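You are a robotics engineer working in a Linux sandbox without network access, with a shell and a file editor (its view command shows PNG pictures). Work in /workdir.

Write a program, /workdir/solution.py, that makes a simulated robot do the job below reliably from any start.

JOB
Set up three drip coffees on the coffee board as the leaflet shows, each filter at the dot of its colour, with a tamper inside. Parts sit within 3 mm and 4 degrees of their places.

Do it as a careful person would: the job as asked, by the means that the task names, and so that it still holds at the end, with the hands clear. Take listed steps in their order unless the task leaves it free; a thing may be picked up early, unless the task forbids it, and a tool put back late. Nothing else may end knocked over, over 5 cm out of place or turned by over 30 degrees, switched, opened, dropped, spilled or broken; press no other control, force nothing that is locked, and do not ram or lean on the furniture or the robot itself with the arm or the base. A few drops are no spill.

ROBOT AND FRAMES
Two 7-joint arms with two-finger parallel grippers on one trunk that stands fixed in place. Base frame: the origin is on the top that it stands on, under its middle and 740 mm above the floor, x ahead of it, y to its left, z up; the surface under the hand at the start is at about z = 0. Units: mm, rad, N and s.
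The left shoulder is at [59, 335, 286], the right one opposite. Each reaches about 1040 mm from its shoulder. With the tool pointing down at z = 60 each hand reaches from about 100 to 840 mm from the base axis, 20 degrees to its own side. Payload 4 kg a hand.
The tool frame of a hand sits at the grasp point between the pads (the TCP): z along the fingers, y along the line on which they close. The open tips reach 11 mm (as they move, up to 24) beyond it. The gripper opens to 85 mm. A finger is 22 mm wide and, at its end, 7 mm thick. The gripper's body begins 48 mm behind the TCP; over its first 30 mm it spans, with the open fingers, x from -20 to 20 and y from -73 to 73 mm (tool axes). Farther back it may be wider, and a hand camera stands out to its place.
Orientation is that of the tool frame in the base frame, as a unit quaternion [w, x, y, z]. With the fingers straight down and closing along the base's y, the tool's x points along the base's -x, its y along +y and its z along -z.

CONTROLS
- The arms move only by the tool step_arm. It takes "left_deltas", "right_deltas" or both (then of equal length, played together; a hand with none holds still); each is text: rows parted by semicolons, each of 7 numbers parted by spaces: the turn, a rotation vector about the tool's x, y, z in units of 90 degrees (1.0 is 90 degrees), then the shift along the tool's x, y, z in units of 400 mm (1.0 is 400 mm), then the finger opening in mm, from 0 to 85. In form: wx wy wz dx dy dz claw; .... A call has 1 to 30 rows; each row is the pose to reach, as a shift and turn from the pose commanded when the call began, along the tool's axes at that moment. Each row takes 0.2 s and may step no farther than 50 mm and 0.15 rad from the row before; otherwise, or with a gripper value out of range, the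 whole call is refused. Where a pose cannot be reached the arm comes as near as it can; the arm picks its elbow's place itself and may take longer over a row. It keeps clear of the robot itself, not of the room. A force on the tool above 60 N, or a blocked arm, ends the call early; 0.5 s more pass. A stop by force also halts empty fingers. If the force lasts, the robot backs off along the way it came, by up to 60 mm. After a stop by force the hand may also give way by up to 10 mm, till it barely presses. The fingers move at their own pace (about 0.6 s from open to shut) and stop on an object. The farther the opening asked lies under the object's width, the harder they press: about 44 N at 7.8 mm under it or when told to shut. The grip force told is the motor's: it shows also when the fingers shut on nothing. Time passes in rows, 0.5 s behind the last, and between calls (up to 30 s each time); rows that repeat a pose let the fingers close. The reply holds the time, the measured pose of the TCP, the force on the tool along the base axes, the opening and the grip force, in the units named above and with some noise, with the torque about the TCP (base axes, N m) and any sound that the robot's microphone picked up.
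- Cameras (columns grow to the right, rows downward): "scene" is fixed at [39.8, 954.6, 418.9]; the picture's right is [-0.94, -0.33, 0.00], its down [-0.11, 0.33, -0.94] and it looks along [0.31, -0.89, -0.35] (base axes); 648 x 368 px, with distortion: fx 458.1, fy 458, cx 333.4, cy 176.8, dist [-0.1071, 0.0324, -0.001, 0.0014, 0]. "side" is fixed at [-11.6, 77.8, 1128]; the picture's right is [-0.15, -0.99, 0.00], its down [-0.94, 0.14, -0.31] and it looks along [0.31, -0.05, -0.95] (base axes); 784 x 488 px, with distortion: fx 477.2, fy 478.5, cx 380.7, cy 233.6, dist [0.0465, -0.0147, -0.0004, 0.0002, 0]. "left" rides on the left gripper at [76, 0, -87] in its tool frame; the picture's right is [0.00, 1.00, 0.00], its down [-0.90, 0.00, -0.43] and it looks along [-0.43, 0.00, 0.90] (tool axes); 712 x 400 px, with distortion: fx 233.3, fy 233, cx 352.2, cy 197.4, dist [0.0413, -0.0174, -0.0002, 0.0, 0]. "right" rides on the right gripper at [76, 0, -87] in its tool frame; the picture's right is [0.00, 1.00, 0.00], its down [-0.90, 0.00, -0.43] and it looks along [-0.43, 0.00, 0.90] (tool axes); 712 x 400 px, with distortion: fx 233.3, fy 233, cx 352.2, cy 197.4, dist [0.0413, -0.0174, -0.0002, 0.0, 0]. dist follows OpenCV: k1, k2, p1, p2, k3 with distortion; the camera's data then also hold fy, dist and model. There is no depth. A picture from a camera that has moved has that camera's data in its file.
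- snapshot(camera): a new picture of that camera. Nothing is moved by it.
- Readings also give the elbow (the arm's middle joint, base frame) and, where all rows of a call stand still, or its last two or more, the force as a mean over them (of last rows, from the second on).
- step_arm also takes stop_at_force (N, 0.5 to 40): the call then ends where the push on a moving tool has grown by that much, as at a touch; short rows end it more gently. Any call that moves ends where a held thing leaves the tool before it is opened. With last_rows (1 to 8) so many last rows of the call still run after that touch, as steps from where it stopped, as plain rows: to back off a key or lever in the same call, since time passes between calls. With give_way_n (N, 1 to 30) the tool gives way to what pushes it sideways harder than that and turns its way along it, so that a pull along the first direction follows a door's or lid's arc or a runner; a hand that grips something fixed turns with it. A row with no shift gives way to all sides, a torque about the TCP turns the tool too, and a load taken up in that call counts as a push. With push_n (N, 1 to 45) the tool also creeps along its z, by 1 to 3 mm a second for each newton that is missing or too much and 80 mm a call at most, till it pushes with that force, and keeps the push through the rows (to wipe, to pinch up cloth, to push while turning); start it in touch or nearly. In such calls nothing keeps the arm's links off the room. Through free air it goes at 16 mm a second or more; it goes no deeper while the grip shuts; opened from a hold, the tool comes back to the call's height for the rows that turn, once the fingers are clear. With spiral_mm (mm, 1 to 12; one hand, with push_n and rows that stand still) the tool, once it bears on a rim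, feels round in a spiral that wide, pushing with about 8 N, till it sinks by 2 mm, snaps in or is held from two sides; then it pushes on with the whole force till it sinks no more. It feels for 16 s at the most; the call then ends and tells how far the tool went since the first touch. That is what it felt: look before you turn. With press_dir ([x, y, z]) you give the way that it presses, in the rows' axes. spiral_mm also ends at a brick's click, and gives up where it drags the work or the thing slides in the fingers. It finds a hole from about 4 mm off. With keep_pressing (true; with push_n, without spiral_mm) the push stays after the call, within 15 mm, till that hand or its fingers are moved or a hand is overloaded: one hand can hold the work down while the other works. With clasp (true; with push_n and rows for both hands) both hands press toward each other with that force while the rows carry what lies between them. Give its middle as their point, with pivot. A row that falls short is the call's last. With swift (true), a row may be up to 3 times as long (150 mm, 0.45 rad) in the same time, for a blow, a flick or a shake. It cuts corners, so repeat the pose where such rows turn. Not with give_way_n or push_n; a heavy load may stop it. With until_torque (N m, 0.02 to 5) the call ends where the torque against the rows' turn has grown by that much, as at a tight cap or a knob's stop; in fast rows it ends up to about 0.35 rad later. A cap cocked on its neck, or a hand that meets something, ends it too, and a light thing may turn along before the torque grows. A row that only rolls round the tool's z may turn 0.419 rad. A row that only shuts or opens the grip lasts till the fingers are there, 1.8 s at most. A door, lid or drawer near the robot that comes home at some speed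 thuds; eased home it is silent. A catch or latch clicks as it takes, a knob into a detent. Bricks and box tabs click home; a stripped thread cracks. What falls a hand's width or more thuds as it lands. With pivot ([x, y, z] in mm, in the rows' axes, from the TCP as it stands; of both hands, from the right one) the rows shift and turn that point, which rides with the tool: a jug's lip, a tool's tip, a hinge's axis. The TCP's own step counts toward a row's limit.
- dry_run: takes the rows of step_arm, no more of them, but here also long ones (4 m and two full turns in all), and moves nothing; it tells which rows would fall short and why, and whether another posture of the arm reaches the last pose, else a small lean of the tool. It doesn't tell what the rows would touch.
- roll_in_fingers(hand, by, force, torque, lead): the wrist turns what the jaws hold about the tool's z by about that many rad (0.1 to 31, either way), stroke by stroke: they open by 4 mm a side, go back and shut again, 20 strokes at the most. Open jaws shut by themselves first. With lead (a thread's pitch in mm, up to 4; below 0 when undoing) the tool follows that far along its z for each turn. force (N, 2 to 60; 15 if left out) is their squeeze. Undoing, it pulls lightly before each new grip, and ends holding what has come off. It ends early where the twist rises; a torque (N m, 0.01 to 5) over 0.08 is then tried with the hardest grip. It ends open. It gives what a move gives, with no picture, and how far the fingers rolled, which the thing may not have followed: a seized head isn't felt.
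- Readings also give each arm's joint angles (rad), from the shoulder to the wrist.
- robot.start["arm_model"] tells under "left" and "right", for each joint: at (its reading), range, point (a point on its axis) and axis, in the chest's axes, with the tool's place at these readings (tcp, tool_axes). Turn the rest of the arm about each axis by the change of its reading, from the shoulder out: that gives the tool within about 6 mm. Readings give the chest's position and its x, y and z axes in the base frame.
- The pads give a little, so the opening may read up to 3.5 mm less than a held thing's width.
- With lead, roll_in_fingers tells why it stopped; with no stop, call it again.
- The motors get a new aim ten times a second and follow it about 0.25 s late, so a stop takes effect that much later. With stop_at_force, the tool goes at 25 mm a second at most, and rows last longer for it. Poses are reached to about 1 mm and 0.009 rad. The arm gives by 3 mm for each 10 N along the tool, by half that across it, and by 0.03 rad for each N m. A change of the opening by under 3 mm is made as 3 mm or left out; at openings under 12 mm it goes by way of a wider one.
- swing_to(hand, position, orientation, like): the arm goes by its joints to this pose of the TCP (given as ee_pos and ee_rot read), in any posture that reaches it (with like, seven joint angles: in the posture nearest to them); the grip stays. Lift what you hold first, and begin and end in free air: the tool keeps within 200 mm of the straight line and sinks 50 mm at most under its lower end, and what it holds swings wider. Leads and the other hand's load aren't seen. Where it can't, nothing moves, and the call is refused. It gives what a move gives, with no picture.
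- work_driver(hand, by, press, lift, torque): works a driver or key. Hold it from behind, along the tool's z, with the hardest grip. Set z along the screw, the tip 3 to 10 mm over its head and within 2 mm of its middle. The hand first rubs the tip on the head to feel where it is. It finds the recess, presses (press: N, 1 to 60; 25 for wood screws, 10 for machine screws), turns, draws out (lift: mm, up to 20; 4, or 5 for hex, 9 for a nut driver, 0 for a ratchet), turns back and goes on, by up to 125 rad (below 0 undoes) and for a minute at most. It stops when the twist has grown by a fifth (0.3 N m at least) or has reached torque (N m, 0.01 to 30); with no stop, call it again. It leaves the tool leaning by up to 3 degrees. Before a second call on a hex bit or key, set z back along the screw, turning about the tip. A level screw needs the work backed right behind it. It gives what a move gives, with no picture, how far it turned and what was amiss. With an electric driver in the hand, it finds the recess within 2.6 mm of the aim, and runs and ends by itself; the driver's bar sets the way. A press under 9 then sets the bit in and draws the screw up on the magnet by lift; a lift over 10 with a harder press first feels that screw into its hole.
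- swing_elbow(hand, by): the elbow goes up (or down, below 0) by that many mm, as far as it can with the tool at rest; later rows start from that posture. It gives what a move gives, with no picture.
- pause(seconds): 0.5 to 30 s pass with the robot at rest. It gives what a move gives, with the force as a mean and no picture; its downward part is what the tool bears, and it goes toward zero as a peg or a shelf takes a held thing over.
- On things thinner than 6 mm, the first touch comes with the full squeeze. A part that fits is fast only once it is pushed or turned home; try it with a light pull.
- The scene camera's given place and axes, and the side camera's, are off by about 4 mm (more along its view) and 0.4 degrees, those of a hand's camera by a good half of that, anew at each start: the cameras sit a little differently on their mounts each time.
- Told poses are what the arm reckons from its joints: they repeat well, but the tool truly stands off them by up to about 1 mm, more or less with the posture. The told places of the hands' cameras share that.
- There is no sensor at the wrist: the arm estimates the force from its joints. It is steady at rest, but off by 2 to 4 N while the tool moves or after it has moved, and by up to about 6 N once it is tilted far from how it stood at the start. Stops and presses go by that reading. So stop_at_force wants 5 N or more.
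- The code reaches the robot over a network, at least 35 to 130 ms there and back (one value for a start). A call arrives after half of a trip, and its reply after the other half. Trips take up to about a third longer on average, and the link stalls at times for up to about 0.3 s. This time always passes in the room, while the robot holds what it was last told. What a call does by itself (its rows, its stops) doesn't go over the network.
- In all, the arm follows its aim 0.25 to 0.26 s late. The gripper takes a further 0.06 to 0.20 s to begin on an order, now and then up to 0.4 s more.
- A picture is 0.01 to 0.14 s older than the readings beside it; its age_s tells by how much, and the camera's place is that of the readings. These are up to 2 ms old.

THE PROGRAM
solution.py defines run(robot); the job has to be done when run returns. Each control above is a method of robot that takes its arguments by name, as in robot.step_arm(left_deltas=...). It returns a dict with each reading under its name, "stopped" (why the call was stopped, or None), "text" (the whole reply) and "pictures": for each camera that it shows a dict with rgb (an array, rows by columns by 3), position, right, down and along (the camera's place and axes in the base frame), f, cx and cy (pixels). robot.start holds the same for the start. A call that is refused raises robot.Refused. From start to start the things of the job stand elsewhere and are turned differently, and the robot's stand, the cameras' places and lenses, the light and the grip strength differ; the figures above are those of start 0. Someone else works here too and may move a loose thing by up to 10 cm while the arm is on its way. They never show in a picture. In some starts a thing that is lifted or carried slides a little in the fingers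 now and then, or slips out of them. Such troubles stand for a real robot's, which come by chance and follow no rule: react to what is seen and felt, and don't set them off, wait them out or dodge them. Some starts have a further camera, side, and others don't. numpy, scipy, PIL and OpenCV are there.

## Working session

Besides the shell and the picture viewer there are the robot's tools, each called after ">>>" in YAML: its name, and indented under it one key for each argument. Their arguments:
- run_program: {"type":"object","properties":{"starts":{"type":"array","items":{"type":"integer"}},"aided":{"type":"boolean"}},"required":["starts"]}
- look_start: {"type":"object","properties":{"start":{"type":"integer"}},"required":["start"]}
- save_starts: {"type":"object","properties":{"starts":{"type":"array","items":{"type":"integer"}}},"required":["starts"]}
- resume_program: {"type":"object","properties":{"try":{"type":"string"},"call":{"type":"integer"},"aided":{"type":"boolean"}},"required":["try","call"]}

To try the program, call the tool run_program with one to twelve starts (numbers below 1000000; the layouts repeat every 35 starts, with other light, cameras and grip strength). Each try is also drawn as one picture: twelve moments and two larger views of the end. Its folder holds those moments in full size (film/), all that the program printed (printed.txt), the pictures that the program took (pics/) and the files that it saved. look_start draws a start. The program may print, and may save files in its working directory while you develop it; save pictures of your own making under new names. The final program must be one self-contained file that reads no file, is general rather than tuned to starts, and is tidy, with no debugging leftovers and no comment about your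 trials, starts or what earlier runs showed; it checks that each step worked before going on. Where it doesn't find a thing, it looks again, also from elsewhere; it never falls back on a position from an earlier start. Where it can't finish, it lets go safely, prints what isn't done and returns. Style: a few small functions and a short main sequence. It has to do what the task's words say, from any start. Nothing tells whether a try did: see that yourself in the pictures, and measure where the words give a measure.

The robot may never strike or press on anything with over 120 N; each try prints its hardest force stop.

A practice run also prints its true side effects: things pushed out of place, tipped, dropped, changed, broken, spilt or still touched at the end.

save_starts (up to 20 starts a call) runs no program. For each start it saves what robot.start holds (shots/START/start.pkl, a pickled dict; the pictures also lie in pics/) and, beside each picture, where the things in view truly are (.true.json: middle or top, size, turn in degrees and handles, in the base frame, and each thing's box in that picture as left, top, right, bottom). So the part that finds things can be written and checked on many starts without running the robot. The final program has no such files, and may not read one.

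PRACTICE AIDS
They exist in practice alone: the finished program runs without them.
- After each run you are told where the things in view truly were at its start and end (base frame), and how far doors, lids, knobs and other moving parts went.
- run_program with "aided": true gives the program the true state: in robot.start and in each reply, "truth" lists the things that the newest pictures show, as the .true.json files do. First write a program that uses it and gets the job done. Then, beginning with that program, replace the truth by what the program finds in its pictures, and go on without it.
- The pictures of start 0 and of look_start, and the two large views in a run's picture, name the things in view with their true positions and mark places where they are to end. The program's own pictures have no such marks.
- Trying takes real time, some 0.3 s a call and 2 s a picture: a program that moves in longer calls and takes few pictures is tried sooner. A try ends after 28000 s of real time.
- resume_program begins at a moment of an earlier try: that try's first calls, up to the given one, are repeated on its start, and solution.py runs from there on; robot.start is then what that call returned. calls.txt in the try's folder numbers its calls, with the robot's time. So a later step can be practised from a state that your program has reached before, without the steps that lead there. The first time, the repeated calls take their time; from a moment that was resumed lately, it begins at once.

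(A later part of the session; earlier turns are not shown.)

```bash
cd /workdir/dev/src; cat 10_head.py 20_shot.py 30_see.py
```

```text
"""Sets up three drip coffees on the coffee board, in the order of the leaflet.

Lengths are in mm and angles in rad, in the base frame unless said otherwise.
A part's place is its foot: the middle of its underside.
"""
from collections import Counter
from dataclasses import dataclass, field, replace
from functools import cached_property, partial
from itertools import chain, permutations, product
from operator import itemgetter

import cv2
import numpy as np
from scipy.optimize import least_squares
from scipy.spatial.distance import cdist
from scipy.spatial.transform import Rotation


@dataclass(frozen=True)
class Kind:
    radius: float
    height: float
    seat: float = 0      # height of its foot in the finished stack
    width: float = 0     # its width where it is gripped
    grip: float = 0      # height of that spot over its foot
    tips: float = 0      # how far down the finger tips may go
    opening: float = 0   # finger opening on the way to it
    plunge: float = 0    # how deep it goes into the part below
    max_tilt: float = 0  # greatest lean of the hand when it is set in


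KINDS = {
    'glass': Kind(29, 82, 16, 57, 76, 56, 80, 8, 0.65),
    'plate': Kind(39, 16, 92, 77.5, 13, 3, 85, 6, 0.65),
    'cup': Kind(28, 60, 96, 56, 50, 36, 78, 4, 0.65),
    'tamper': Kind(24.5, 35, 118, 13, 30, 23, 26, 38, 0.3),
    'lid': Kind(30, 28, 150, 15, 23, 15, 38, 6, 0.65),
    'tin': Kind(43, 100),
}
LYING = {  # as it lies on its side: the lean of its axis and the height of its foot
    'glass': (np.radians(86), 23.5),
    'cup': (np.radians(88), 28.0),
}
STEPS = ('glass', 'plate', 'cup', 'tamper', 'lid')
GOES_INTO = {'plate': 'glass', 'cup': 'plate', 'tamper': 'cup', 'lid': 'cup'}
COLOURS = ('red', 'blue', 'gold')
COLOURED = ('plate', 'cup', 'lid')
KNOBBED = ('tamper', 'lid')

BOARD_SIZE = np.array([120.0, 336.0, 24.0])
RECESS_PITCH, RECESS_X, DOT_X, DOT_RADIUS = 108.0, 6.0, -43.0, 9.0
LEAFLET_SIZE, LEAFLET_LEAN = np.array([193.0, 420.0, 305.0]), np.radians(30)

UP = np.array([0.0, 0.0, 1.0])
LEVEL = np.array([1.0, 1.0, 0.0])
DOWN = np.diag([-1.0, 1.0, -1.0])


class Trouble(Exception):
    """A step did not work; the message says why."""


class Missing(Trouble):
    """A part cannot be had, so trying again is of no use."""


class Stuck(Trouble):
    """An arm did not get where it was sent."""


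class Dropped(Trouble):
    """A part slipped out of the fingers."""

    def __init__(self, part):
        super().__init__(f'the {part} slipped out of the fingers')
        self.part = part


@dataclass(eq=False)
class Part:
    kind: str
    colour: str | None
    foot: np.ndarray
    axis: np.ndarray = field(default_factory=UP.copy)
    score: float = 0.0
    lying: bool = False  # it has fallen over and has not been stood up since

    def __str__(self):
        return f'{self.colour or ""} {self.kind}'.strip()

    @property
    def look(self):
        return 'lying ' * self.lying + self.kind

    @property
    def holds(self):
        """The distances from its foot at which it can be gripped."""
        kind = KINDS[self.kind]
        return (kind.height - 30, 18, kind.height - 14) if self.lying else (kind.grip,)

    @property
    def width(self):
        return 53 if self.lying else KINDS[self.kind].width

    @property
    def middle(self):
        return (self.foot + self.top) / 2

    @property
    def opening(self):
        return 68 if self.lying else KINDS[self.kind].opening

    @property
    def heading(self):
        return np.arctan2(self.axis[1], self.axis[0])

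    @property
    def top(self):
        return self.foot + KINDS[self.kind].height * self.axis

    def is_like(self, other):
        return (self.kind, self.colour) == (other.kind, other.colour)

    def stood(self, spot):
        return Part(self.kind, self.colour, spot)

    def laid(self, spot, heading):
        """This part on its side, with its middle over the spot and its mouth toward the heading."""
        lean, height = LYING[self.kind]
        axis = turn(UP, heading) @ [np.sin(lean), 0, np.cos(lean)]
        return Part(self.kind, self.colour, spot + UP * height - axis * LEVEL * KINDS[self.kind].height / 2, axis, lying=True)

    def hull(self):
        rim = circle(KINDS[self.kind].radius + 3) @ axes_along(self.axis).T
        return np.vstack([self.foot + rim, self.top + rim])

    def box(self):
        kind = KINDS[self.kind]
        return self.middle, axes_along(self.axis), np.array([kind.radius, kind.radius, kind.height / 2])


def turn(axis, angle):
    return Rotation.from_rotvec(np.multiply.outer(angle, axis)).as_matrix()


def axes_along(axis):
    """A frame whose z is the axis."""
    return Rotation.align_vectors([axis], [UP])[0].as_matrix()


def apart(a, b):
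    return float(np.hypot(a[0] - b[0], a[1] - b[1]))


def circle(radius, z=0.0, count=48):
    a = np.linspace(0, 2 * np.pi, count, endpoint=False)
    return np.stack([radius * np.cos(a), radius * np.sin(a), np.full(count, float(z))], 1)


def ramp(value, low, high):
    return np.clip((value - low) / (high - low), 0, 1)


@dataclass
class Board:
    middle: np.ndarray
    yaw: float
    order: tuple

    def point(self, colour, x, z):
        y = (1 - self.order.index(colour)) * RECESS_PITCH
        return self.middle + turn(UP, self.yaw) @ [x, y, z]

    def dot(self, colour):
        return self.point(colour, DOT_X, BOARD_SIZE[2])

    def seat(self, kind, colour, offset=0):
        """The part as it is to sit at the dot of this colour."""
        return Part(kind, colour if kind in COLOURED else None, self.point(colour, RECESS_X, KINDS[kind].seat) + offset)

    def box(self):
        return self.middle + UP * BOARD_SIZE / 2, turn(UP, self.yaw), BOARD_SIZE / 2

    def covers(self, spots):
        return (abs((spots - self.middle) @ turn(UP, self.yaw))[:, :2] < BOARD_SIZE[:2] / 2).all(1)


@dataclass
class Leaflet:
    front: np.ndarray  # the middle of its lower edge
    yaw: float

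    @property
    def axes(self):
        return turn(UP, self.yaw) @ turn([0, 1, 0], LEAFLET_LEAN)

    def face(self):
        y, z = np.mgrid[-0.5:0.5:15j, 0:1:15j].reshape(2, -1)
        return self.front + np.c_[0 * y, y, z] * LEAFLET_SIZE @ self.axes.T

    def boxes(self):
        """The leaflet, and the wall that it may stand against."""
        wall = np.array([self.front[0] + LEAFLET_SIZE[0] + 110, 0, 0])
        return [(self.front + self.axes @ (LEAFLET_SIZE * [0.5, 0, 0.5]), self.axes, LEAFLET_SIZE / 2 + 3),
                (wall, np.eye(3), np.array([100, 2000, 2000]))]


# ---------------------------------------------------------------- pictures

HUES = {'red': (356, 15), 'blue': (220, 28), 'gold': (46, 16), 'wood': (24, 12)}
MARKS = ('dark', 'line', 'milk', 'edge')
BLANK = (np.nan,) * 4


def tints(rgb):
    """How red, blue, gold and wooden each pixel is, from 0 to 1."""
    hue, saturation, value = cv2.split(cv2.cvtColor(np.nan_to_num(rgb), cv2.COLOR_RGB2HSV))
    vivid = ramp(saturation, 0.2, 0.4) * ramp(saturation * value, 0.03, 0.08) + 0 * rgb[..., 0]
    return np.dstack([vivid * ramp(abs((hue - middle + 180) % 360 - 180), span + 2, span - 4)
                      for middle, span in HUES.values()])


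def marks(rgb):
    """How far each pixel is dark, on a dark line, milky and on an edge, from 0 to 1."""
    grey = np.nan_to_num(rgb.mean(2), nan=1)
    line = 1 - grey / cv2.morphologyEx(grey + 0.02, cv2.MORPH_CLOSE, np.ones((9, 9)))
    milk = ramp(rgb[..., :2].mean(2) - rgb[..., 2], 0.02, 0.07) * ramp(rgb[..., 2], 0.45, 0.6)
    edge = cv2.blur(np.hypot(*np.gradient(cv2.GaussianBlur(grey, (0, 0), 0.8))), (3, 3))
    layers = ramp(rgb.max(2), 0.65, 0.45), ramp(line, 0.05, 0.15), milk, ramp(edge, 0.005, 0.012)
    return np.dstack(layers) + 0 * rgb[..., :1]


def gripper_solids(width):
    """The corners of the gripper's pads, links and palm, in the tool frame."""
    tip, pad = tip_reach(width), width / 2
    pads = list(product((-12, 12), (pad - 1, pad + 10), (tip + 1, tip - 42)))
    links = [*product((-20, 20), (pad + 5, pad + 22), [tip - 40]), *product((-20, 20), (5, 76), [-66])]
    palm = [*product((-21, 21), (-30, 30), [-50]), (30, -40, -80), (30, 40, -80)]
    return [np.multiply(solid, [1, side, 1]) for solid in (pads, links) for side in (1, -1)] + [np.array(palm)]


def table_grid(step):
    x, y = np.mgrid[0:760:step, -760:760:step].reshape(2, -1)
    return np.c_[x, y, np.zeros(len(x))]


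def sample(image, pixels):
    return cv2.remap(image, np.float32(pixels), None, cv2.INTER_LINEAR, borderValue=BLANK)


class Shot:
    """A hand camera's picture: undistorted, with the table as white and the gripper blanked out."""

    def __init__(self, picture, arm):
        self.told = np.array(picture['position']), np.array([picture[k] for k in ('right', 'down', 'along')]).T
        self.lens = np.array([[picture['f'], 0, picture['cx']], [0, picture['fy'], picture['cy']], [0, 0, 1]])
        self.remount(arm.mount)
        size = picture['rgb'].shape[1::-1]
        pixels, _ = cv2.initUndistortRectifyMap(self.lens, np.array(picture['dist']), None, self.lens, size, cv2.CV_32FC2)
        rgb = sample(np.float32(picture['rgb']), pixels)
        for solid in gripper_solids(arm.width):
            self.blank(rgb, arm.at + solid @ arm.axes.T)
        table = self.pick(rgb, table_grid(12))
        table = table[np.isfinite(table[:, 0])]
        white = np.median(table[table.min(1) >= np.percentile(table.min(1), 60)], 0)
        self.rgb = cv2.GaussianBlur(rgb / white, (3, 3), 0.6)
        self.tints, self.marks = tints(self.rgb), marks(self.rgb)

    def remount(self, mount):
        """Corrects the told place of the camera by a shift and a turn along its own axes."""
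        at, axes = self.told
        self.at = at + axes @ mount[:3]
        self.matrix = self.lens @ (axes @ Rotation.from_rotvec(mount[3:]).as_matrix()).T

    def project(self, points):
        rays = (points - self.at) @ self.matrix.T
        return rays[..., :2] / np.maximum(rays[..., 2:], 1)

    def on_plane(self, pixels, z):
        rays = np.c_[pixels, np.ones(len(pixels))] @ np.linalg.inv(self.matrix).T
        return self.at + rays * (z - self.at[2]) / np.minimum(rays[:, 2:], -0.1)

    def pick(self, image, points):
        return sample(image, self.project(points)[None])[0]

    def blank(self, image, corners):
        """Blanks out what a convex solid hides."""
        corners = corners[(corners - self.at) @ self.matrix[2] > 10]
        if len(corners):
            cv2.fillConvexPoly(image, cv2.convexHull(np.int32(self.project(corners))), BLANK)


# ---------------------------------------------------------------- finding things

STEP, LINE, INNER = 'step', 'dark line', 'step from dull to vivid'
NEAR, FAR = 'step on the near side', 'step on the far side'
EDGES = {  # radius, height and form of the edges that a part shows, its rim first
    'glass': [(27.75, 81, LINE), (23.25, 25, STEP), (24.2, 2, NEAR)],
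    'plate': [(38.6, 16, STEP), (22.25, 8, FAR), (37, 6, NEAR)],
    'cup': [(26.1, 59.5, INNER), (28.1, 59.5, STEP), (27.7, 4.5, NEAR)],
    'tamper': [(24.4, 2.5, FAR), (5.75, 35, STEP), (24.5, 0, NEAR)],
    'lid': [(29.9, 7.3, FAR), (7.5, 26, STEP), (29.9, 6, NEAR)],
    'tin': [(42.5, 100, STEP), (42.5, 0, NEAR)],
    'lying glass': [((22.6, 23.25), (9, 24), STEP), (23.25, 25, STEP), (22.6, 8, STEP), (23.5, 0, STEP),
                    ((25.3, 28.5), (30, 80), STEP), (27.75, 81, LINE)],
    'lying cup': [((26.5, 28), (14, 58), STEP), (28.1, 59.5, STEP), (26.1, 59.5, STEP), (27.2, 12, NEAR), (27.7, 4.5, NEAR)],
}
RIM_CONTRAST = {'glass': 0.15, 'plate': 0.12, 'cup': 0.08, 'tamper': 0.025, 'lid': 0.12, 'tin': 0.03,
                'lying glass': 0.06, 'lying cup': 0.12}
MOUNT_PLAY = np.array([2, 2, 3, 0.005, 0.005, 0.005])


def edge_strength(rgb, loops, form=STEP, shift=0):
    """How clearly closed loops of pixels, widened by the shift, run along an edge, point by point."""
    def read(step):
        return sample(rgb, loops + shift * out + step)

    def change(step):
        difference = read(step) - read(-step)
        return np.sqrt(np.einsum('...i,...i', difference, difference))
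    along = np.roll(loops, -1, 1) - np.roll(loops, 1, 1)
    along /= np.hypot(along[..., :1], along[..., 1:]) + 1e-6
    out = along[..., ::-1] * np.float32([-1, 1])
    if form == LINE:
        inner, middle, outer = (read(k * out).sum(2) for k in (-2.7, 0, 2.7))
        return np.maximum(np.minimum(inner, outer) - middle, 0)
    strength = np.maximum(change(out) - change(along), 0)
    return strength * ramp(np.ptp(read(out), 2) - np.ptp(read(-out), 2), -0.03, 0.03) if form == INNER else strength


class Rings:
    """Reads a picture along circles round the axes of many trial parts at once."""

    def __init__(self, shot, feet, frames=np.eye(3), count=48):
        self.shot, self.out = shot, circle(1, 0, count)
        self.eye = np.float32((shot.at - feet)[:, None] @ frames)
        self.matrix = np.float32(np.swapaxes(shot.matrix @ frames, -1, -2))

    def pixels(self, points):
        rays = (np.float32(points) - self.eye) @ self.matrix
        return rays[..., :2] / np.maximum(rays[..., 2:], 1)

    def ring(self, radius, z):
        """The pixels of a circle; given two radii and heights, of the flanks of the cone between them."""
        if np.isscalar(z):
            return self.pixels(self.out * radius + UP * z)
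        side, share = np.cross(UP, self.eye), np.arcsin(self.out[:, 1:2]) / np.pi + 0.5
        side = side / np.linalg.norm(side, axis=2, keepdims=True) * np.sign(self.out[:, :1])
        return self.pixels(side * np.interp(share, (0, 1), radius) + UP * np.interp(share, (0, 1), z))

    def mean(self, image, radius, z):
        """The mean over the part of the circle that is in view, if that is most of it."""
        values = sample(image, self.ring(radius, z))
        seen = np.isfinite(values[..., 0]).sum(1, keepdims=True)
        return np.nansum(values, 1) / np.where(seen > 0.55 * len(self.out), seen, np.nan)

    def edge(self, radius, z, form=STEP, shift=0):
        return edge_strength(self.shot.rgb, self.ring(radius, z), form, shift)

    def outline(self, kind):
        """How well the trial parts' edges lie on those of the picture."""
        total = 0
        for radius, z, form in EDGES[kind]:
            facing = (self.eye @ self.out.T)[:, 0] > np.mean(radius)
            merit = np.sqrt(self.edge(radius, z, form) + 0.01) - 0.15
            total += np.nansum(merit * {NEAR: facing, FAR: ~facing}.get(form, 1), 1)
        return total / len(self.out)

    def roundness(self, kind, edge=0):
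        """The share of the trial parts' rims, as far as they are in view, that lies on an edge."""
        strength = np.fmax.reduce([self.edge(*EDGES[kind][edge], shift) for shift in (-1, 0, 1)])
        seen = np.maximum(np.isfinite(strength).sum(1), len(self.out) / 3)
        return np.nansum(ramp(strength / RIM_CONTRAST[kind], 0.3, 1), 1) / seen

    def likeness(self, kind):
        """How much the trial parts look like this kind, from 0 to 1, for each of its colours."""
        def tint(radius, z):
            return self.mean(self.shot.tints, radius, z)[:, :3]

        def plain(radius, z):
            return 1 - self.mean(self.shot.tints, radius, z).sum(1, keepdims=True).clip(0, 1)

        def mark(name, radius, z):
            return self.mean(self.shot.marks, radius, z)[:, [MARKS.index(name)]]
        cues = {
            'glass': lambda: (mark('line', 27.75, 81), 1 - mark('line', 20, 81), 1 - mark('dark', 18, 81) / 2,
                              ramp(mark('milk', 15, 25), 0, 0.6)),
            'plate': lambda: (tint(35, 15), tint(24, 9), 1 - tint(45, 15), ramp(mark('edge', 39, 16), 0.3, 0.9)),
            'cup': lambda: (mark('dark', 21, 60), mark('dark', 10, 60), ramp(tint(26.5, 60), 0, 0.5),
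                            plain(35, 60) ** 0.5, 1 - mark('dark', 33, 60) / 2, ramp(mark('edge', 28, 60), 0.3, 0.9)),
            'tamper': lambda: (mark('edge', 24, 3), ramp(mark('edge', 12, 3), 0, 0.5), ramp(mark('edge', 39, 0), 1, 0.4),
                               plain(18, 3), 1 - mark('milk', 15, 3), 1 - mark('dark', 18, 3), 1 - mark('dark', 36, 0)),
            'lid': lambda: (ramp(tint(25, 8), 0.3, 0.8), ramp(tint(16, 10), 0.2, 0.6), 1 - tint(36, 7), plain(3, 27),
                            ramp(mark('edge', 30, 7), 0.3, 0.9)),
            'tin': lambda: (mark('edge', 42, 100), plain(34, 100), 1 - mark('edge', 30, 100), 1 - mark('edge', 15, 100),
                            ramp(1 - plain(42, 50), 0, 0.2)),
        }[kind]()
        return np.nan_to_num(np.prod(np.broadcast_arrays(*cues), 0))


def best_fit(score, spread):
    """The offset that scores best, found by ever narrower random trials."""
    random = np.random.default_rng(0)
    trials = random.uniform(-1, 1, (600 * np.count_nonzero(spread), len(spread)))
    trials = trials * abs(trials) * spread
    for _ in range(7):
        best = trials[np.argsort(score(trials))[-20:]]
        trials = np.vstack([best, best.mean(0) + random.normal(size=(250, 20)) @ (best - best.mean(0)) / 3])
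    return best.mean(0)


def measure(shots, part, spread, yaw=0.0, stiffness=0.0):
    """The part with its edges fitted to the pictures; its score is the roundness of the clearer main edge.

    spread bounds the shifts ahead, sideways and up, the lean ahead and the turn; stiffness holds each back."""
    def poses(offsets):
        spin = Rotation.from_rotvec(offsets[:, 3:] @ level.T[1:]).as_matrix()
        return pivot + spin @ (part.foot - pivot) + offsets[:, :3] @ level.T, spin @ axes_along(part.axis)

    def score(offsets):
        outline = sum(Rings(shot, *poses(offsets)).outline(part.look) for shot in shots)
        return outline - 0.03 * np.log1p((offsets * stiffness) ** 2).sum(1)
    level, pivot = turn(UP, yaw), part.foot + part.holds[0] * part.axis
    feet, frames = poses(best_fit(score, spread)[None])
    score = max(Rings(shots[-1], feet, frames).roundness(part.look, edge)[0] for edge in (0, 1))
    return replace(part, foot=feet[0], axis=frames[0, :, 2], score=score)


def locate(shots, part, reach):
    """Measures a part that rests on something level, within reach of where it is thought to be."""
    return measure(shots, part, [reach, reach, 0, 0, reach / 30 * part.lying])


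def rings_of(shot, part):
    return Rings(shot, part.foot[None], axes_along(part.axis))


def agreement(shots, part):
    return np.mean([rings_of(shot, part).outline(part.look) for shot in shots])


def certainty(shot, part):
    """How surely the picture shows this measured part, from 0 to 1."""
    if part.lying:
        return ramp(agreement([shot], part), 0.2, 0.8)
    rings, colour = rings_of(shot, part), COLOURS.index(part.colour) if part.colour else 0
    return rings.roundness(part.kind)[0] ** 2 * rings.likeness(part.kind)[0, colour]


def detect(shot, kind, spots):
    """The upright parts of this kind that the picture shows at any of the spots."""
    scores = Rings(shot, spots, count=16).likeness(kind)
    for _ in range(6):
        index, colour = np.unravel_index(scores.argmax(), scores.shape)
        if scores[index, colour] < 0.25:
            return
        scores[np.linalg.norm(spots - spots[index], axis=1) < 45] = 0
        part = locate([shot], Part(kind, COLOURS[colour] if kind in COLOURED else None, spots[index]), 10)
        part.score = certainty(shot, part)
        note('cand', part, shot)  # DEV
        if part.score > (0.3 if kind == 'tin' else 0.55):
            yield replace(part, score=part.score - np.linalg.norm(part.foot - shot.at) / 2000)


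def in_view(shot, spots, height, solids):
    """The spots over which the picture shows a point at this height, near enough and clear of the solids."""
    free = shot.rgb[..., 0].copy()
    for solid in solids:
        shot.blank(free, solid)
    spots = spots[np.linalg.norm((spots - shot.at) * LEVEL, axis=1) < 380]
    return spots[np.isfinite(shot.pick(free, spots + UP * height))]


def find_parts(shot, kinds, spots, solids):
    """The upright parts in the picture, leaving out what lies behind the solids."""
    found = []
    for kind in sorted(kinds, key=lambda kind: kind != 'cup'):  # a cup's wall can pass for a lid
        shown = in_view(shot, spots, EDGES[kind][0][1], solids + [part.hull() for part in found if part.kind == 'cup'])
        found += detect(shot, kind, shown) if len(shown) else ()
    return found


def find_trace(shot, like, spots, solids):
    """The spot that shows most of a cup's colour or of a glass's milk, clear of the solids; None if there is none."""
    image, layer, size = (shot.tints, COLOURS.index(like.colour), 20) if like.colour else (shot.marks, MARKS.index('milk'), 8)
    height = LYING[like.kind][1]
    spots = in_view(shot, spots, height, solids)
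    scores = np.nan_to_num(Rings(shot, spots).mean(image, size, height)[:, layer]) if len(spots) else np.zeros(1)
    if scores.max() < 0.5:
        return None
    return spots[(np.linalg.norm(spots - spots[scores.argmax()], axis=1) < 45) & (scores > 0.9 * scores.max())].mean(0)


def find_fallen(shots, like, trace):
    """A part like this one at its trace, standing or lying as fits the pictures best; None if it is not there."""
    ways = circle(1 if like.colour else 24, 0, 12)
    trials = [like.stood(trace)] + [like.laid(trace + way, np.arctan2(way[1], way[0])) for way in ways]
    part = max((locate(shots, trial, 14) for trial in trials), key=partial(agreement, shots))
    note('fallen', part, shots, trace)  # DEV
    return locate(shots, part, 4) if agreement(shots, part) > 0.6 else None


def find_dots(shot):
    """The coloured dots that the picture shows whole, as (colour, place)."""
    for index, colour in enumerate(COLOURS):
        _, _, stats, middles = cv2.connectedComponentsWithStats(np.uint8(shot.tints[..., index] > 0.5))
        spots = shot.on_plane(middles[stats[:, cv2.CC_STAT_AREA] > 12], BOARD_SIZE[2])
        inside, around = (sample(shot.tints, Rings(shot, spots).ring(DOT_RADIUS + k, 0)).mean(1)[:, index] for k in (-3, 4))
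        for spot in spots[inside - around > 0.6]:
            spot += best_fit(lambda shifts: np.nansum(Rings(shot, spot + shifts).edge(DOT_RADIUS, 0) ** 0.5, 1), [2, 2, 0])
            edge = Rings(shot, spot[None]).edge(DOT_RADIUS, 0)
            note('dot', colour, spot, edge)  # DEV
            if np.mean(edge > 0.03) > 0.9:
                yield colour, spot


def find_board(shots):
    """The board, from three dots in a row with wood on one side of them; None if it is not seen."""
    def support(board):
        far_side = np.array([board.point(colour, 40, BOARD_SIZE[2]) for colour in COLOURS])
        red, _, blue = np.vstack([shot.pick(shot.rgb, far_side) for shot in shots]).T
        hits = [colour for colour, dot in dots if apart(dot, board.dot(colour)) < 8]
        return len(hits) * (set(hits) == set(COLOURS)) * ((red - blue > 0.07).sum() > (red - blue < 0.07).sum())
    dots, boards = [dot for shot in shots for dot in find_dots(shot)], []
    for (first, a), (last, b) in permutations(dots, 2):
        if first != last and abs(apart(a, b) - 2 * RECESS_PITCH) < 8:
            yaw = np.arctan2(b[0] - a[0], a[1] - b[1])
            order = first, *set(COLOURS) - {first, last}, last
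            boards.append(Board((a + b) / 2 * LEVEL - turn(UP, yaw)[:, 0] * DOT_X, yaw, order))
    return max(filter(support, boards), key=support, default=None)


def fit_board(board, shots, mount, calibrate=False):
    """The board and, if asked, the camera's mount, fitted to the dots; and how many of them were seen."""
    seen = [(shot, colour, shot.project(dot)) for shot in shots for colour, dot in find_dots(shot)
            if apart(dot, board.dot(colour)) < 12]

    def misses(x):
        trial = replace(board, middle=board.middle + [*x[:2], 0], yaw=board.yaw + x[2])
        for shot in shots:
            shot.remount(mount + x[3:])
        return np.concatenate([shot.project(trial.dot(colour)) - pixel for shot, colour, pixel in seen] + [0.2 * x / play])
    play = np.r_[10, 10, 0.03, MOUNT_PLAY] if calibrate else np.r_[5, 5, 0.01, MOUNT_PLAY / 1000]
    x = least_squares(misses, np.zeros(9), x_scale=play, loss='soft_l1', f_scale=0.4).x
    note('dots', len(seen), misses(x), x, calibrate)  # DEV
    return replace(board, middle=board.middle + [*x[:2], 0], yaw=board.yaw + x[2]), mount + x[3:], len(seen)


def tracked_points(a, b):
    """Corners that two nearby pictures both show, as points in the room."""
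    grey = [np.uint8(np.nan_to_num(shot.rgb.mean(2) * 200).clip(0, 255)) for shot in (a, b)]
    mask = cv2.erode(np.uint8(np.isfinite(a.rgb[..., 0])), np.ones((21, 21)))
    here = cv2.goodFeaturesToTrack(grey[0], 600, 0.01, 5, mask=mask)[:, 0]
    there = cv2.calcOpticalFlowPyrLK(*grey, here, None, winSize=(15, 15), maxLevel=4)[0]
    back = cv2.calcOpticalFlowPyrLK(*grey[::-1], there, None, winSize=(15, 15), maxLevel=4)[0]
    points = cv2.triangulatePoints(*(shot.matrix @ np.c_[np.eye(3), -shot.at] for shot in (a, b)), here.T, there.T)
    points = (points[:3] / points[3]).T
    return points[(np.linalg.norm(back - here, axis=1) < 0.5) & (np.linalg.norm(b.project(points) - there, axis=1) < 1.5)]


def find_leaflet(a, b):
    """The leaflet, as the leaning plane with most print on it; None if it is not seen whole."""
    def densest(values, span):
        inside = (values >= values[:, None]) & (values < values[:, None] + span)
        return inside[inside.sum(1).argmax()]

    def plane(yaw):
        ahead, sideways, up = (points @ turn(UP, yaw)).T
        front = ahead - up * np.tan(LEAFLET_LEAN)
        on = densest(front, 8)
        return yaw, front[on], sideways[on]
    points = tracked_points(a, b)
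    points = points[(points[:, 2] > 20) & (points[:, 2] < LEAFLET_SIZE[2])]
    if len(points) < 40:
        return None
    yaw, front, sideways = max(map(plane, np.arange(-0.7, 0.7, 0.005)), key=lambda fit: len(fit[1]))
    sideways = sideways[densest(sideways, LEAFLET_SIZE[1] - 5)]
    if len(sideways) < 40 or np.ptp(sideways) < 0.85 * LEAFLET_SIZE[1]:
        return None
    leaflet = Leaflet(turn(UP, yaw) @ [front.mean(), (sideways.min() + sideways.max()) / 2, 0], yaw)
    across, sides = leaflet.axes[:, 1], leaflet.face().reshape(15, 15, 3)[[0, -1]].reshape(-1, 3)

    def contrast(shift):
        step = a.pick(a.rgb, sides + (shift + 2) * across) - a.pick(a.rgb, sides + (shift - 2) * across)
        return np.nansum(np.linalg.norm(step, axis=1))
    return replace(leaflet, front=leaflet.front + max(range(-20, 21), key=contrast) * across)
```

```bash
cd /workdir/dev/src; cat 40_arm.py 50_room.py
```

```text
# ---------------------------------------------------------------- arms

CAMERA = np.array([76.0, 0.0, -87.0])  # in the tool frame
SIGHT = np.array([-0.1, 0.0, 1.0])     # a line of sight from there that passes clear of what the hand holds
HIGH = 320.0                           # at this height the hand passes over everything
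SQUASH = 6.5                           # a held part never reads this much narrower than it is


@dataclass(frozen=True)
class Pose:
    """A tool pose: pointing down, leant by tilt about the line of closing and by roll across it, turned by yaw."""
    at: np.ndarray
    yaw: float
    tilt: float = 0.0
    roll: float = 0.0

    @cached_property
    def axes(self):
        return Rotation.from_euler('ZXY', [self.yaw, self.roll, self.tilt]).as_matrix() @ DOWN

    def moved(self, shift):
        return replace(self, at=self.at + shift)

    def raised(self, z):
        """This pose, lifted to z if it is lower."""
        return self.moved(UP * max(z - self.at[2], 0))

    def backed(self, rise):
        """This pose, drawn back along the fingers until it has risen that much."""
        along = self.axes[:, 2]
        return self.moved(along * rise / along[2])

    def watching(self, point):
        """This pose, shifted on the level until its camera has a good view of the point."""
        camera, sight = self.at + self.axes @ CAMERA, self.axes @ SIGHT
        return self.moved(point - camera - sight * (point - camera)[2] / sight[2])


def tip_reach(width):
    """How far the finger tips stand beyond the TCP at this opening."""
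    return np.sqrt(57.15 ** 2 - (width / 2 - 5.6) ** 2) - 32.65


class Arm:
    def __init__(self, robot, hand):
        self.robot, self.hand = robot, hand
        self.side = 1 if hand == 'left' else -1
        model = robot.start['arm_model'][hand]
        joints = np.array(model['point'] + [model['tcp']]) + robot.start['chest position']
        self.shoulder = np.append(joints[0, :2], joints[1, 2])
        self.lengths = np.linalg.norm(np.diff(joints[[1, 3, 5, 7]], axis=0), axis=1)
        self.limits = np.array(model['range'])
        self.claw = 85.0
        self.mount = np.zeros(6)
        self.held = None  # the part between the fingers, in the tool frame
        self.read(robot.start)

    def read(self, reply, aim=None):
        """Takes in a reply and keeps track of the commanded pose; tells whether the aim was reached."""
        self.at = np.array(reply[self.hand + '_ee_pos'])
        self.axes = Rotation.from_quat(reply[self.hand + '_ee_rot'], scalar_first=True).as_matrix()
        self.width = reply[self.hand + '_width']
        self.joints = np.array(reply[self.hand + '_joint angles'])
        self.aim_at, self.aim_axes = self.at, self.axes
        if aim is None or reply['stopped']:
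            return False
        lag = Rotation.from_matrix(self.axes @ aim.axes.T).as_rotvec()
        if np.linalg.norm(self.at - aim.at) > 5 or np.linalg.norm(lag) > 0.04:
            return False
        self.aim_at = aim.at + 0.5 * (self.at - aim.at)
        self.aim_axes = Rotation.from_rotvec(0.5 * lag).as_matrix() @ aim.axes
        return True

    @property
    def pose(self):
        yaw, roll, tilt = Rotation.from_matrix(self.aim_axes @ DOWN).as_euler('ZXY')
        return Pose(self.aim_at, yaw, tilt, roll if abs(roll) > 0.05 else 0.0)

    @property
    def load(self):
        """The held part, in the base frame."""
        return replace(self.held, foot=self.at + self.axes @ self.held.foot, axis=self.axes @ self.held.axis)

    def polar(self, pose):
        """Radius, bearing, height, twist, tilt and roll about the shoulder, alike for both arms."""
        x, y = pose.at[:2] - self.shoulder[:2]
        bearing = np.arctan2(self.side * y, x)
        twist = (self.side * pose.yaw - bearing + 0.3) % (2 * np.pi) - 0.3
        return np.array([np.hypot(x, y), bearing, pose.at[2], twist, pose.tilt, pose.roll])

    def from_polar(self, radius, bearing, z=HIGH, twist=0.35, tilt=0.0, roll=0.0):
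        x, y = self.shoulder[:2] + radius * np.array([np.cos(bearing), self.side * np.sin(bearing)])
        return Pose(np.array([x, y, z]), self.side * (bearing + twist), tilt, roll)

    def yaw_at(self, point, twist):
        return self.side * (self.polar(Pose(point, 0))[1] + twist)

    def posture(self, pose):
        """Joint angles with the elbow up, or None if the pose is out of easy reach."""
        upper, fore, hand = self.lengths
        mirror = np.diag([1, self.side, 1])
        axes = mirror @ pose.axes @ mirror
        x, y, z = mirror @ (pose.at - self.shoulder) - hand * axes[:, 2]
        span, bearing = np.linalg.norm([x, y, z]), np.arctan2(y, x)
        other = np.array([0, -2 * abs(self.shoulder[1])])  # the other arm's base, which this one must not pass closely
        passing = np.clip(other[1] * y / (x ** 2 + y ** 2), 0, 1) * np.array([x, y])
        if not upper - fore < span < upper + fore - 12 or apart(passing, other) < 125:
            return None
        elbow = np.pi - np.arccos((upper ** 2 + fore ** 2 - span ** 2) / (2 * upper * fore))
        lean = np.arctan2(np.hypot(x, y), z) - np.arccos((upper ** 2 + span ** 2 - fore ** 2) / (2 * upper * span))
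        wrist = (turn(UP, bearing) @ turn([0, 1, 0], lean + elbow)).T @ axes
        joints = np.array([-bearing, lean, 0, elbow, np.arctan2(wrist[1, 2], wrist[0, 2]),
                           np.arccos(np.clip(wrist[2, 2], -1, 1)), np.arctan2(-wrist[2, 1], wrist[2, 0])])
        inside = (joints > self.limits[:, 0] + 0.06) & (joints < self.limits[:, 1] - 0.06)
        return joints if inside.all() and abs(joints[4]) < 1.2 else None

    def reaches(self, poses):
        return all(self.posture(pose) is not None for pose in poses)

    def pillar(self, parked):
        """The arm's base and, if it is parked, its upper arm, as balls (x, y, z, radius)."""
        heights = np.arange(0, self.shoulder[2] + parked * self.lengths[0], 22)
        return np.array([(*self.shoulder[:2], z, 52 if z < self.shoulder[2] else 62) for z in heights])

    @staticmethod
    def line(a, b):
        """Poses along the straight way from a to b."""
        spin = np.array([(b.yaw - a.yaw + np.pi) % (2 * np.pi) - np.pi, b.tilt - a.tilt, b.roll - a.roll])
        count = int(max(np.linalg.norm(b.at - a.at) / 40, np.linalg.norm(spin) / 0.12)) + 1
        return [Pose(a.at + k * (b.at - a.at), *k * spin + [a.yaw, a.tilt, a.roll]) for k in np.arange(1, count + 1) / count]

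    def arc(self, a, b):
        """Poses along the way round the shoulder from a to b."""
        a, b = self.polar(a), self.polar(b)
        d = b - a
        length = np.linalg.norm([d[0], max(a[0], b[0]) * d[1], d[2]])
        count = int(max(length / 40, np.linalg.norm([d[1] + d[3], *d[4:]]) / 0.12)) + 1
        return [self.from_polar(*(a + k * d)) for k in np.arange(1, count + 1) / count]

    def call(self, control, **arguments):
        try:
            return getattr(self.robot, control)(**arguments)
        except self.robot.Refused as refusal:
            raise Trouble(f'{control} was refused: {refusal}') from None

    def play(self, poses, **options):
        """Sends the poses as rows of one call; tells whether the last one was reached."""
        rows = []
        for pose in poses:
            spin = Rotation.from_matrix(self.aim_axes.T @ pose.axes).as_rotvec() / (np.pi / 2)
            shift = self.aim_axes.T @ (pose.at - self.aim_at) / 400
            rows.append(' '.join(f'{v:.6f}' for v in (*spin, *shift, self.claw)))
        reply = self.call('step_arm', **{self.hand + '_deltas': ';'.join(rows)}, **options)
        reached = self.read(reply, poses[-1])
        note('move', self, poses[-1], reply, reached)  # DEV
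        if self.held and ('left the tool' in (reply['stopped'] or '') or self.width < self.held.width - SQUASH):
            part, self.held = self.load, None
            raise Dropped(part)
        return reached

    def follow(self, poses):
        poses = poses + poses[-1:]
        for first in range(0, len(poses), 30):
            if not self.play(poses[first:first + 30]):
                raise Stuck(f'the {self.hand} arm did not get where it was sent')

    def go(self, *poses):
        """Moves in straight lines through the poses."""
        self.follow([step for a, b in zip((self.pose, *poses), poses) for step in self.line(a, b)])

    def feel(self, pose):
        """Moves gently toward the pose and stops at a touch; tells whether it got there."""
        return self.play(self.line(self.pose, pose), stop_at_force=7)

    def fingers(self, opening):
        self.claw = float(np.clip(opening, 0, 85))
        self.play([self.pose])

    def swing(self, pose):
        """Goes to the pose by the joints, which also puts the elbow up again."""
        reply = self.call('swing_to', hand=self.hand, position=pose.at.tolist(), like=self.posture(pose).tolist(),
                          orientation=Rotation.from_matrix(pose.axes).as_quat(scalar_first=True).tolist())
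        reached = self.read(reply, pose)
        note('swing', self, pose, reply, reached)  # DEV
        if not reached:
            raise Stuck(f'the {self.hand} arm did not swing to where it was sent')

    def look(self):
        reply = self.call('snapshot', camera=self.hand)
        note('pic', self, reply)  # DEV
        return Shot(reply['pictures'][self.hand], self)


# ---------------------------------------------------------------- the table and keeping clear

MAST_BALLS = np.c_[np.linspace([0, 0, 100], [-150, 0, 800], 30), np.full(30, 26)]
MAST_BOXES = [(np.array([0, 0, 92]), np.eye(3), np.array([77, 29, 17])),
              (np.array([0, 0, 40]), np.eye(3), np.array([44, 44, 40]))]


def hand_balls(width):
    """The hand with its wrist and cameras as balls (x, y, z, radius), in the tool frame."""
    tip, pad = tip_reach(width), width / 2
    finger = [(x, pad + 6, tip - back, 7) for x in (-5, 5) for back in (7, 18, 29)]
    finger += [(0, pad + 14, tip - 46, 20), (0, (pad + 72) / 2, (tip - 124) / 2, 17), (0, 53, -78, 18),
               (0, 16, -80, 32), (62, 28, -157, 22)]
    middle = [(86, 0, -100, 24), (58, 0, -115, 14), (62, 0, -157, 22), (-42, 0, -100, 26)]
    middle += [(0, 0, -back, 43) for back in range(120, 340, 35)]
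    return np.vstack([finger, np.multiply(finger, [1, -1, 1, 1]), middle])


def load_balls(held):
    """The outline of a held part as balls, in the tool frame."""
    kind = KINDS[held.kind]
    top = 8 if held.kind in KNOBBED else kind.height
    rims = np.vstack([circle(kind.radius - 3, z, 12) for z in (3, top / 2, top - 3)])
    return np.c_[held.foot + rims @ axes_along(held.axis).T, np.full(len(rims), 3)]


def outside(gaps):
    """Signed distance to a convex solid, given the gaps to its faces on the last axis."""
    return np.linalg.norm(np.maximum(gaps, 0), axis=-1) + np.minimum(gaps.max(-1), 0)


class Obstacles:
    def __init__(self, parts, boxes, balls):
        self.posts = np.array([(*p.foot[:2], KINDS[p.kind].radius, p.top[2]) for p in parts if not p.lying]).reshape(-1, 4)
        self.boxes = MAST_BOXES + boxes + [part.box() for part in parts if part.lying]
        self.balls = np.vstack([MAST_BALLS, balls])

    def gaps(self, points):
        around = cdist(points[:, :2], self.posts[:, :2]) - self.posts[:, 2]
        gaps = [outside(np.dstack([around, points[:, 2:] - self.posts[:, 3]])).min(1, initial=np.inf),
                (cdist(points, self.balls[:, :3]) - self.balls[:, 3]).min(1)]
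        return np.min(gaps + [outside(abs((points - middle) @ axes) - half) for middle, axes, half in self.boxes], 0)

    def clearance(self, poses, shape):
        """The least gap between the shape, at any of the poses, and the obstacles."""
        points = np.vstack([pose.at + shape[:, :3] @ pose.axes.T for pose in poses])
        radii = np.tile(shape[:, 3], len(poses))
        over_table = (points[:, 2] - radii).min()  # its height is well known, so a small gap will do
        return min((self.gaps(points) - radii).min(), over_table * 8)


class Table:
    """What is known of the things on the table."""

    def __init__(self):
        self.board = self.leaflet = None
        self.loose = []
        self.stacks = {colour: {} for colour in COLOURS}  # by kind, how far each part sits off its place

    @property
    def placed(self):
        return [self.board.seat(kind, colour, stack[kind]) for colour, stack in self.stacks.items() for kind in stack]

    @property
    def free_height(self):
        return max([part.top[2] for part in self.loose + self.placed] + [KINDS['tin'].height]) + 18

    def lacks(self, part):
        """Whether a part like this one is still unaccounted for."""
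        return sum(map(part.is_like, self.loose + self.placed)) < (1 if part.colour or part.kind == 'tin' else 3)

    def spots(self):
        """Where a loose part may rest."""
        spots = table_grid(4)
        spots[self.board.covers(spots), 2] = BOARD_SIZE[2]
        return spots

    def solids(self, parts):
        """The outlines of the leaflet, of the stacks and of these parts."""
        return [self.leaflet.face()] + [part.hull() for part in self.placed + parts]

    def sightings(self, shots):
        """The upright loose parts that the pictures show, each once."""
        kinds = [kind for kind in KINDS if any(kind not in stack for stack in self.stacks.values())]
        solids, seen = self.solids([part for part in self.loose if part.lying]), []
        found = [part for shot in shots for part in find_parts(shot, kinds, self.spots(), solids)]
        for part in sorted(found, key=lambda part: -part.score):
            if all(apart(part.foot, other.foot) > 45 for other in seen):
                seen.append(part)
        return seen

    def take_in(self, shots):
        """Brings the loose parts up to date; returns those of them that the pictures show."""
        fresh, shown = self.sightings(shots), []
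        for new, old in sorted(product(fresh, self.loose), key=lambda pair: apart(pair[0].middle, pair[1].middle)):
            moved = apart(new.middle, old.middle)
            if new in fresh and old not in shown and new.is_like(old) and moved < (20 if self.lacks(new) else 130):
                if moved > 15 or new.score > old.score:
                    note('shift', old, new)  # DEV
                    vars(old).update(vars(new))
                fresh.remove(new)
                shown.append(old)
        for new in fresh:
            if self.lacks(new):
                note('new', new)  # DEV
                self.loose.append(new)
                shown.append(new)
        return shown

    def take_out(self, part):
        self.loose = [other for other in self.loose if other is not part]
        for colour, stack in self.stacks.items():
            if apart(part.foot, self.board.seat(part.kind, colour).foot) < 15:
                stack.pop(part.kind, None)

    def obstacles(self, arms, arm, *without):
        """What is in this arm's way once the other is parked, but for what stands where the given parts are."""
        parts = [part for part in self.loose + self.placed if all(apart(part.foot, other.foot) > 15 for other in without)]
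        balls = np.vstack([other.pillar(parked=other is not arm) for other in arms])
        return Obstacles(parts, self.leaflet.boxes() + [self.board.box()], balls)
```

```bash
cd /workdir/dev/src; cat 60_plan.py
```

```text
# ---------------------------------------------------------------- choosing grips and ways

TILTS = np.radians([0, -12, 12, -24, 24, -34, 34])
ROLLS = np.radians([0, -12, 12, -24, 24])
ANY_TILT = 1.55
TWISTS = np.radians(np.arange(15, 345, 15))


@dataclass(frozen=True)
class Grip:
    """A way to take a part; for one that lies, the yaw is counted from its heading."""
    arm: Arm
    hold: float
    yaw: float
    tilt: float
    roll: float

    def pose(self, part):
        kind, yaw = KINDS[part.kind], self.yaw
        overlap = (kind.grip - kind.tips - 9 * abs(np.sin(self.tilt))) / np.cos(self.tilt)
        if part.lying:
            overlap, yaw = 13 - 16 * abs(self.roll), yaw + part.heading
        pose = Pose(part.foot + self.hold * part.axis, yaw, self.tilt, self.roll)
        return pose.moved(pose.axes[:, 2] * (overlap - tip_reach(part.width)))


def poised(part, pose, gap):
    """The grip pose, drawn back until the finger tips are that far over the part."""
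    return pose.backed(part.hull()[:, 2].max() + 24 + gap - pose.at[2])


def in_tool(part, at, axes):
    return replace(part, foot=axes.T @ (part.foot - at), axis=axes.T @ part.axis)


def setting_pose(held, place, yaw):
    """The pose that brings the held part to the place; the yaw is free only if that is upright."""
    if place.lying:
        yaw = place.heading + np.pi * (held.axis[0] > 0)
    ahead, _, up = place.axis @ turn(UP, yaw)
    pose = Pose(place.foot, yaw, np.arctan2(held.axis[0], -held.axis[2]) + np.arctan2(ahead, up))
    return pose.moved(-pose.axes @ held.foot)


def pose_cost(arm, pose, gap):
    """Low for a pose with room round it and an easy wrist."""
    return 10 * np.exp(-gap / 6) + 0.15 * abs(arm.polar(pose)[3] - 0.5) + 4 * abs(pose.roll) if gap > 2 else np.inf


class Planner:
    """Places are given as parts: the part as it is to be."""

    def __init__(self, table, arms):
        self.table, self.arms = table, arms

    def grip_gap(self, arm, part, pose):
        """The least gap of hand and part on the way to this grip and back."""
        way = [pose.backed(rise) for rise in (0, 25, 50, 75, self.table.free_height)]
        if not arm.reaches([way[0], way[-1]]):
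            return -np.inf
        obstacles = self.table.obstacles(self.arms, arm, part)
        return min(obstacles.clearance(way, hand_balls(part.opening)),
                   obstacles.clearance(way[1:], load_balls(in_tool(part, pose.at, pose.axes))) + 10)

    def grips(self, part):
        """For each arm and each way to hold the part the best grip, as (cost, grip), the cheapest first."""
        def priced(grip):
            pose = grip.pose(part)
            cost = pose_cost(grip.arm, pose, self.grip_gap(grip.arm, part, pose)) + abs(grip.hold - part.holds[0]) / 15
            return cost + 3 * abs(grip.tilt) * (not part.lying) + apart(grip.arm.shoulder, part.foot) / 500, grip
        grips = []
        for arm, hold, tilt, flip in product(self.arms, part.holds, TILTS, range(1 + part.lying)):
            ways = product([np.pi * flip], ROLLS) if part.lying else product(arm.yaw_at(part.foot, TWISTS), [0])
            grips.append(min((priced(Grip(arm, hold, yaw, tilt, roll)) for yaw, roll in ways), key=itemgetter(0)))
        return sorted((grip for grip in grips if grip[0] < np.inf), key=itemgetter(0))

    def viewpoint(self, held, place, pose):
        """Where the hand, on its way to this setting pose, looks at the place."""
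        pose = pose.moved(UP * (self.table.free_height - place.hull()[:, 2].min()))
        return pose if held.lying else pose.watching(place.foot + UP * KINDS[held.kind].plunge)

    def best_setting(self, arm, held, place, *without):
        """The cost and the pose of the best way to set the held part down at the place."""
        def gap(pose):
            view = self.viewpoint(held, place, pose)
            way = [pose, pose.raised(view.at[2]), view]
            if not arm.reaches(way):
                return -np.inf
            return min(obstacles.clearance(way, hand), obstacles.clearance([view], load) + 5)
        obstacles = self.table.obstacles(self.arms, arm, place, *without)
        hand, load = hand_balls(min(held.width + 12, 85)), load_balls(held)
        yaws = [0] if place.lying else arm.yaw_at(place.foot, TWISTS)
        poses = [setting_pose(held, place, yaw) for yaw in yaws]
        return min(((pose_cost(arm, pose, gap(pose)), pose) for pose in poses), key=itemgetter(0))

    def transfer(self, part, place, max_tilt, grips=None):
        """The grip that best takes the part to the place; None if there is none."""
        best, least = None, np.inf
        for cost, grip in self.grips(part) if grips is None else grips:
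            pose = grip.pose(part)
            held = in_tool(part, pose.at, pose.axes)
            tilt = setting_pose(held, place, 0).tilt
            cost += 3 * abs(tilt) * part.lying
            if cost < least and abs(tilt) <= max_tilt and tilt > -0.65:  # beyond that the camera is under the hand
                cost += self.best_setting(grip.arm, held, place, part)[0]
                if cost < least:
                    best, least = grip, cost
        note('plan', part, best, least)  # DEV
        return best

    def free_places(self, part):
        """Places for the part on the bare table, the roomiest first; for one that lies, at last also lying ones."""
        spots = table_grid(30)
        reach = cdist(spots[:, :2], [arm.shoulder[:2] for arm in self.arms]).min(1)
        spots = spots[(reach > 290) & (reach < 560) & (spots[:, 0] > 120) & (abs(spots[:, 1]) < 520)]
        gaps = self.table.obstacles(self.arms, None).gaps(spots + UP * 10)
        order = np.argsort(abs(spots[:, 1]) / 20 - np.minimum(gaps, 90))
        spots = spots[order][gaps[order] > 55][:80]
        yield from map(part.stood, spots)
        for twist, spot in product((0.5, 1.5, 5.3), spots) if part.lying else ():
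            arm = min(self.arms, key=lambda arm: apart(arm.shoulder, spot))
            yield part.laid(spot, arm.yaw_at(spot, twist) + np.pi)

    def staging_place(self, part, seat):
        """A free place to which the part can be taken and from which it can go on; None if there is none."""
        def goes_on(place):
            if place.lying:
                return self.transfer(place, place.stood(place.middle * LEVEL), ANY_TILT)
            return self.transfer(place, seat, KINDS[part.kind].max_tilt)
        grips = self.grips(part)
        return next((place for place in self.free_places(part)
                     if self.transfer(part, place, ANY_TILT, grips) and goes_on(place)), None)

    def outlooks(self, point, height, tilt):
        """Arms and poses for pictures of a point from up to three sides."""
        arms = sorted(self.arms, key=lambda arm: (not arm.held, apart(arm.shoulder, point)))
        for twists in np.array_split(TWISTS, 3):
            for arm, twist in product(arms, twists):
                pose = Pose(point * LEVEL + UP * height, arm.yaw_at(point, twist), tilt).watching(point)
                if arm.reaches([pose]) and self.table.obstacles(self.arms, arm).clearance([pose], hand_balls(85)) > 20:
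                    yield arm, pose
                    break

    def way(self, arm, goal):
        """Poses to the goal: up, round the shoulder and down, no higher than is needed to keep clear."""
        def merit(way):
            return min(obstacles.clearance(way[1:-1], shape), 14) - 8 * (not arm.reaches(way))
        obstacles, start = self.table.obstacles(self.arms, arm), arm.pose
        shape, hang = hand_balls(arm.claw), 25
        if arm.held:
            shape, hang = np.vstack([hand_balls(arm.width), load_balls(arm.held)]), arm.at[2] - arm.load.foot[2]
        ways = []
        for height in np.arange(self.table.free_height + hang, 370, 25):
            a, b = start.raised(height), goal.raised(height)
            inner, outer = sorted(map(arm.polar, (a, b)), key=lambda polar: polar[0])
            corner = arm.from_polar(max(inner[0], 330), *outer[1:])
            plumb = [a, *(Pose(pose.at, pose.yaw) for pose in (a, corner, b)), b]
            for stops in ([a, b], [a, corner, b], plumb):
                middle = [pose for here, there in zip(stops, stops[1:]) for pose in arm.arc(here, there)]
                ways.append(arm.line(start, a) + middle + arm.line(b, goal))
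                if merit(ways[-1]) >= 14:
                    return ways[-1]
        note('tight way', max(map(merit, ways)))  # DEV
        return max(ways, key=merit)
```

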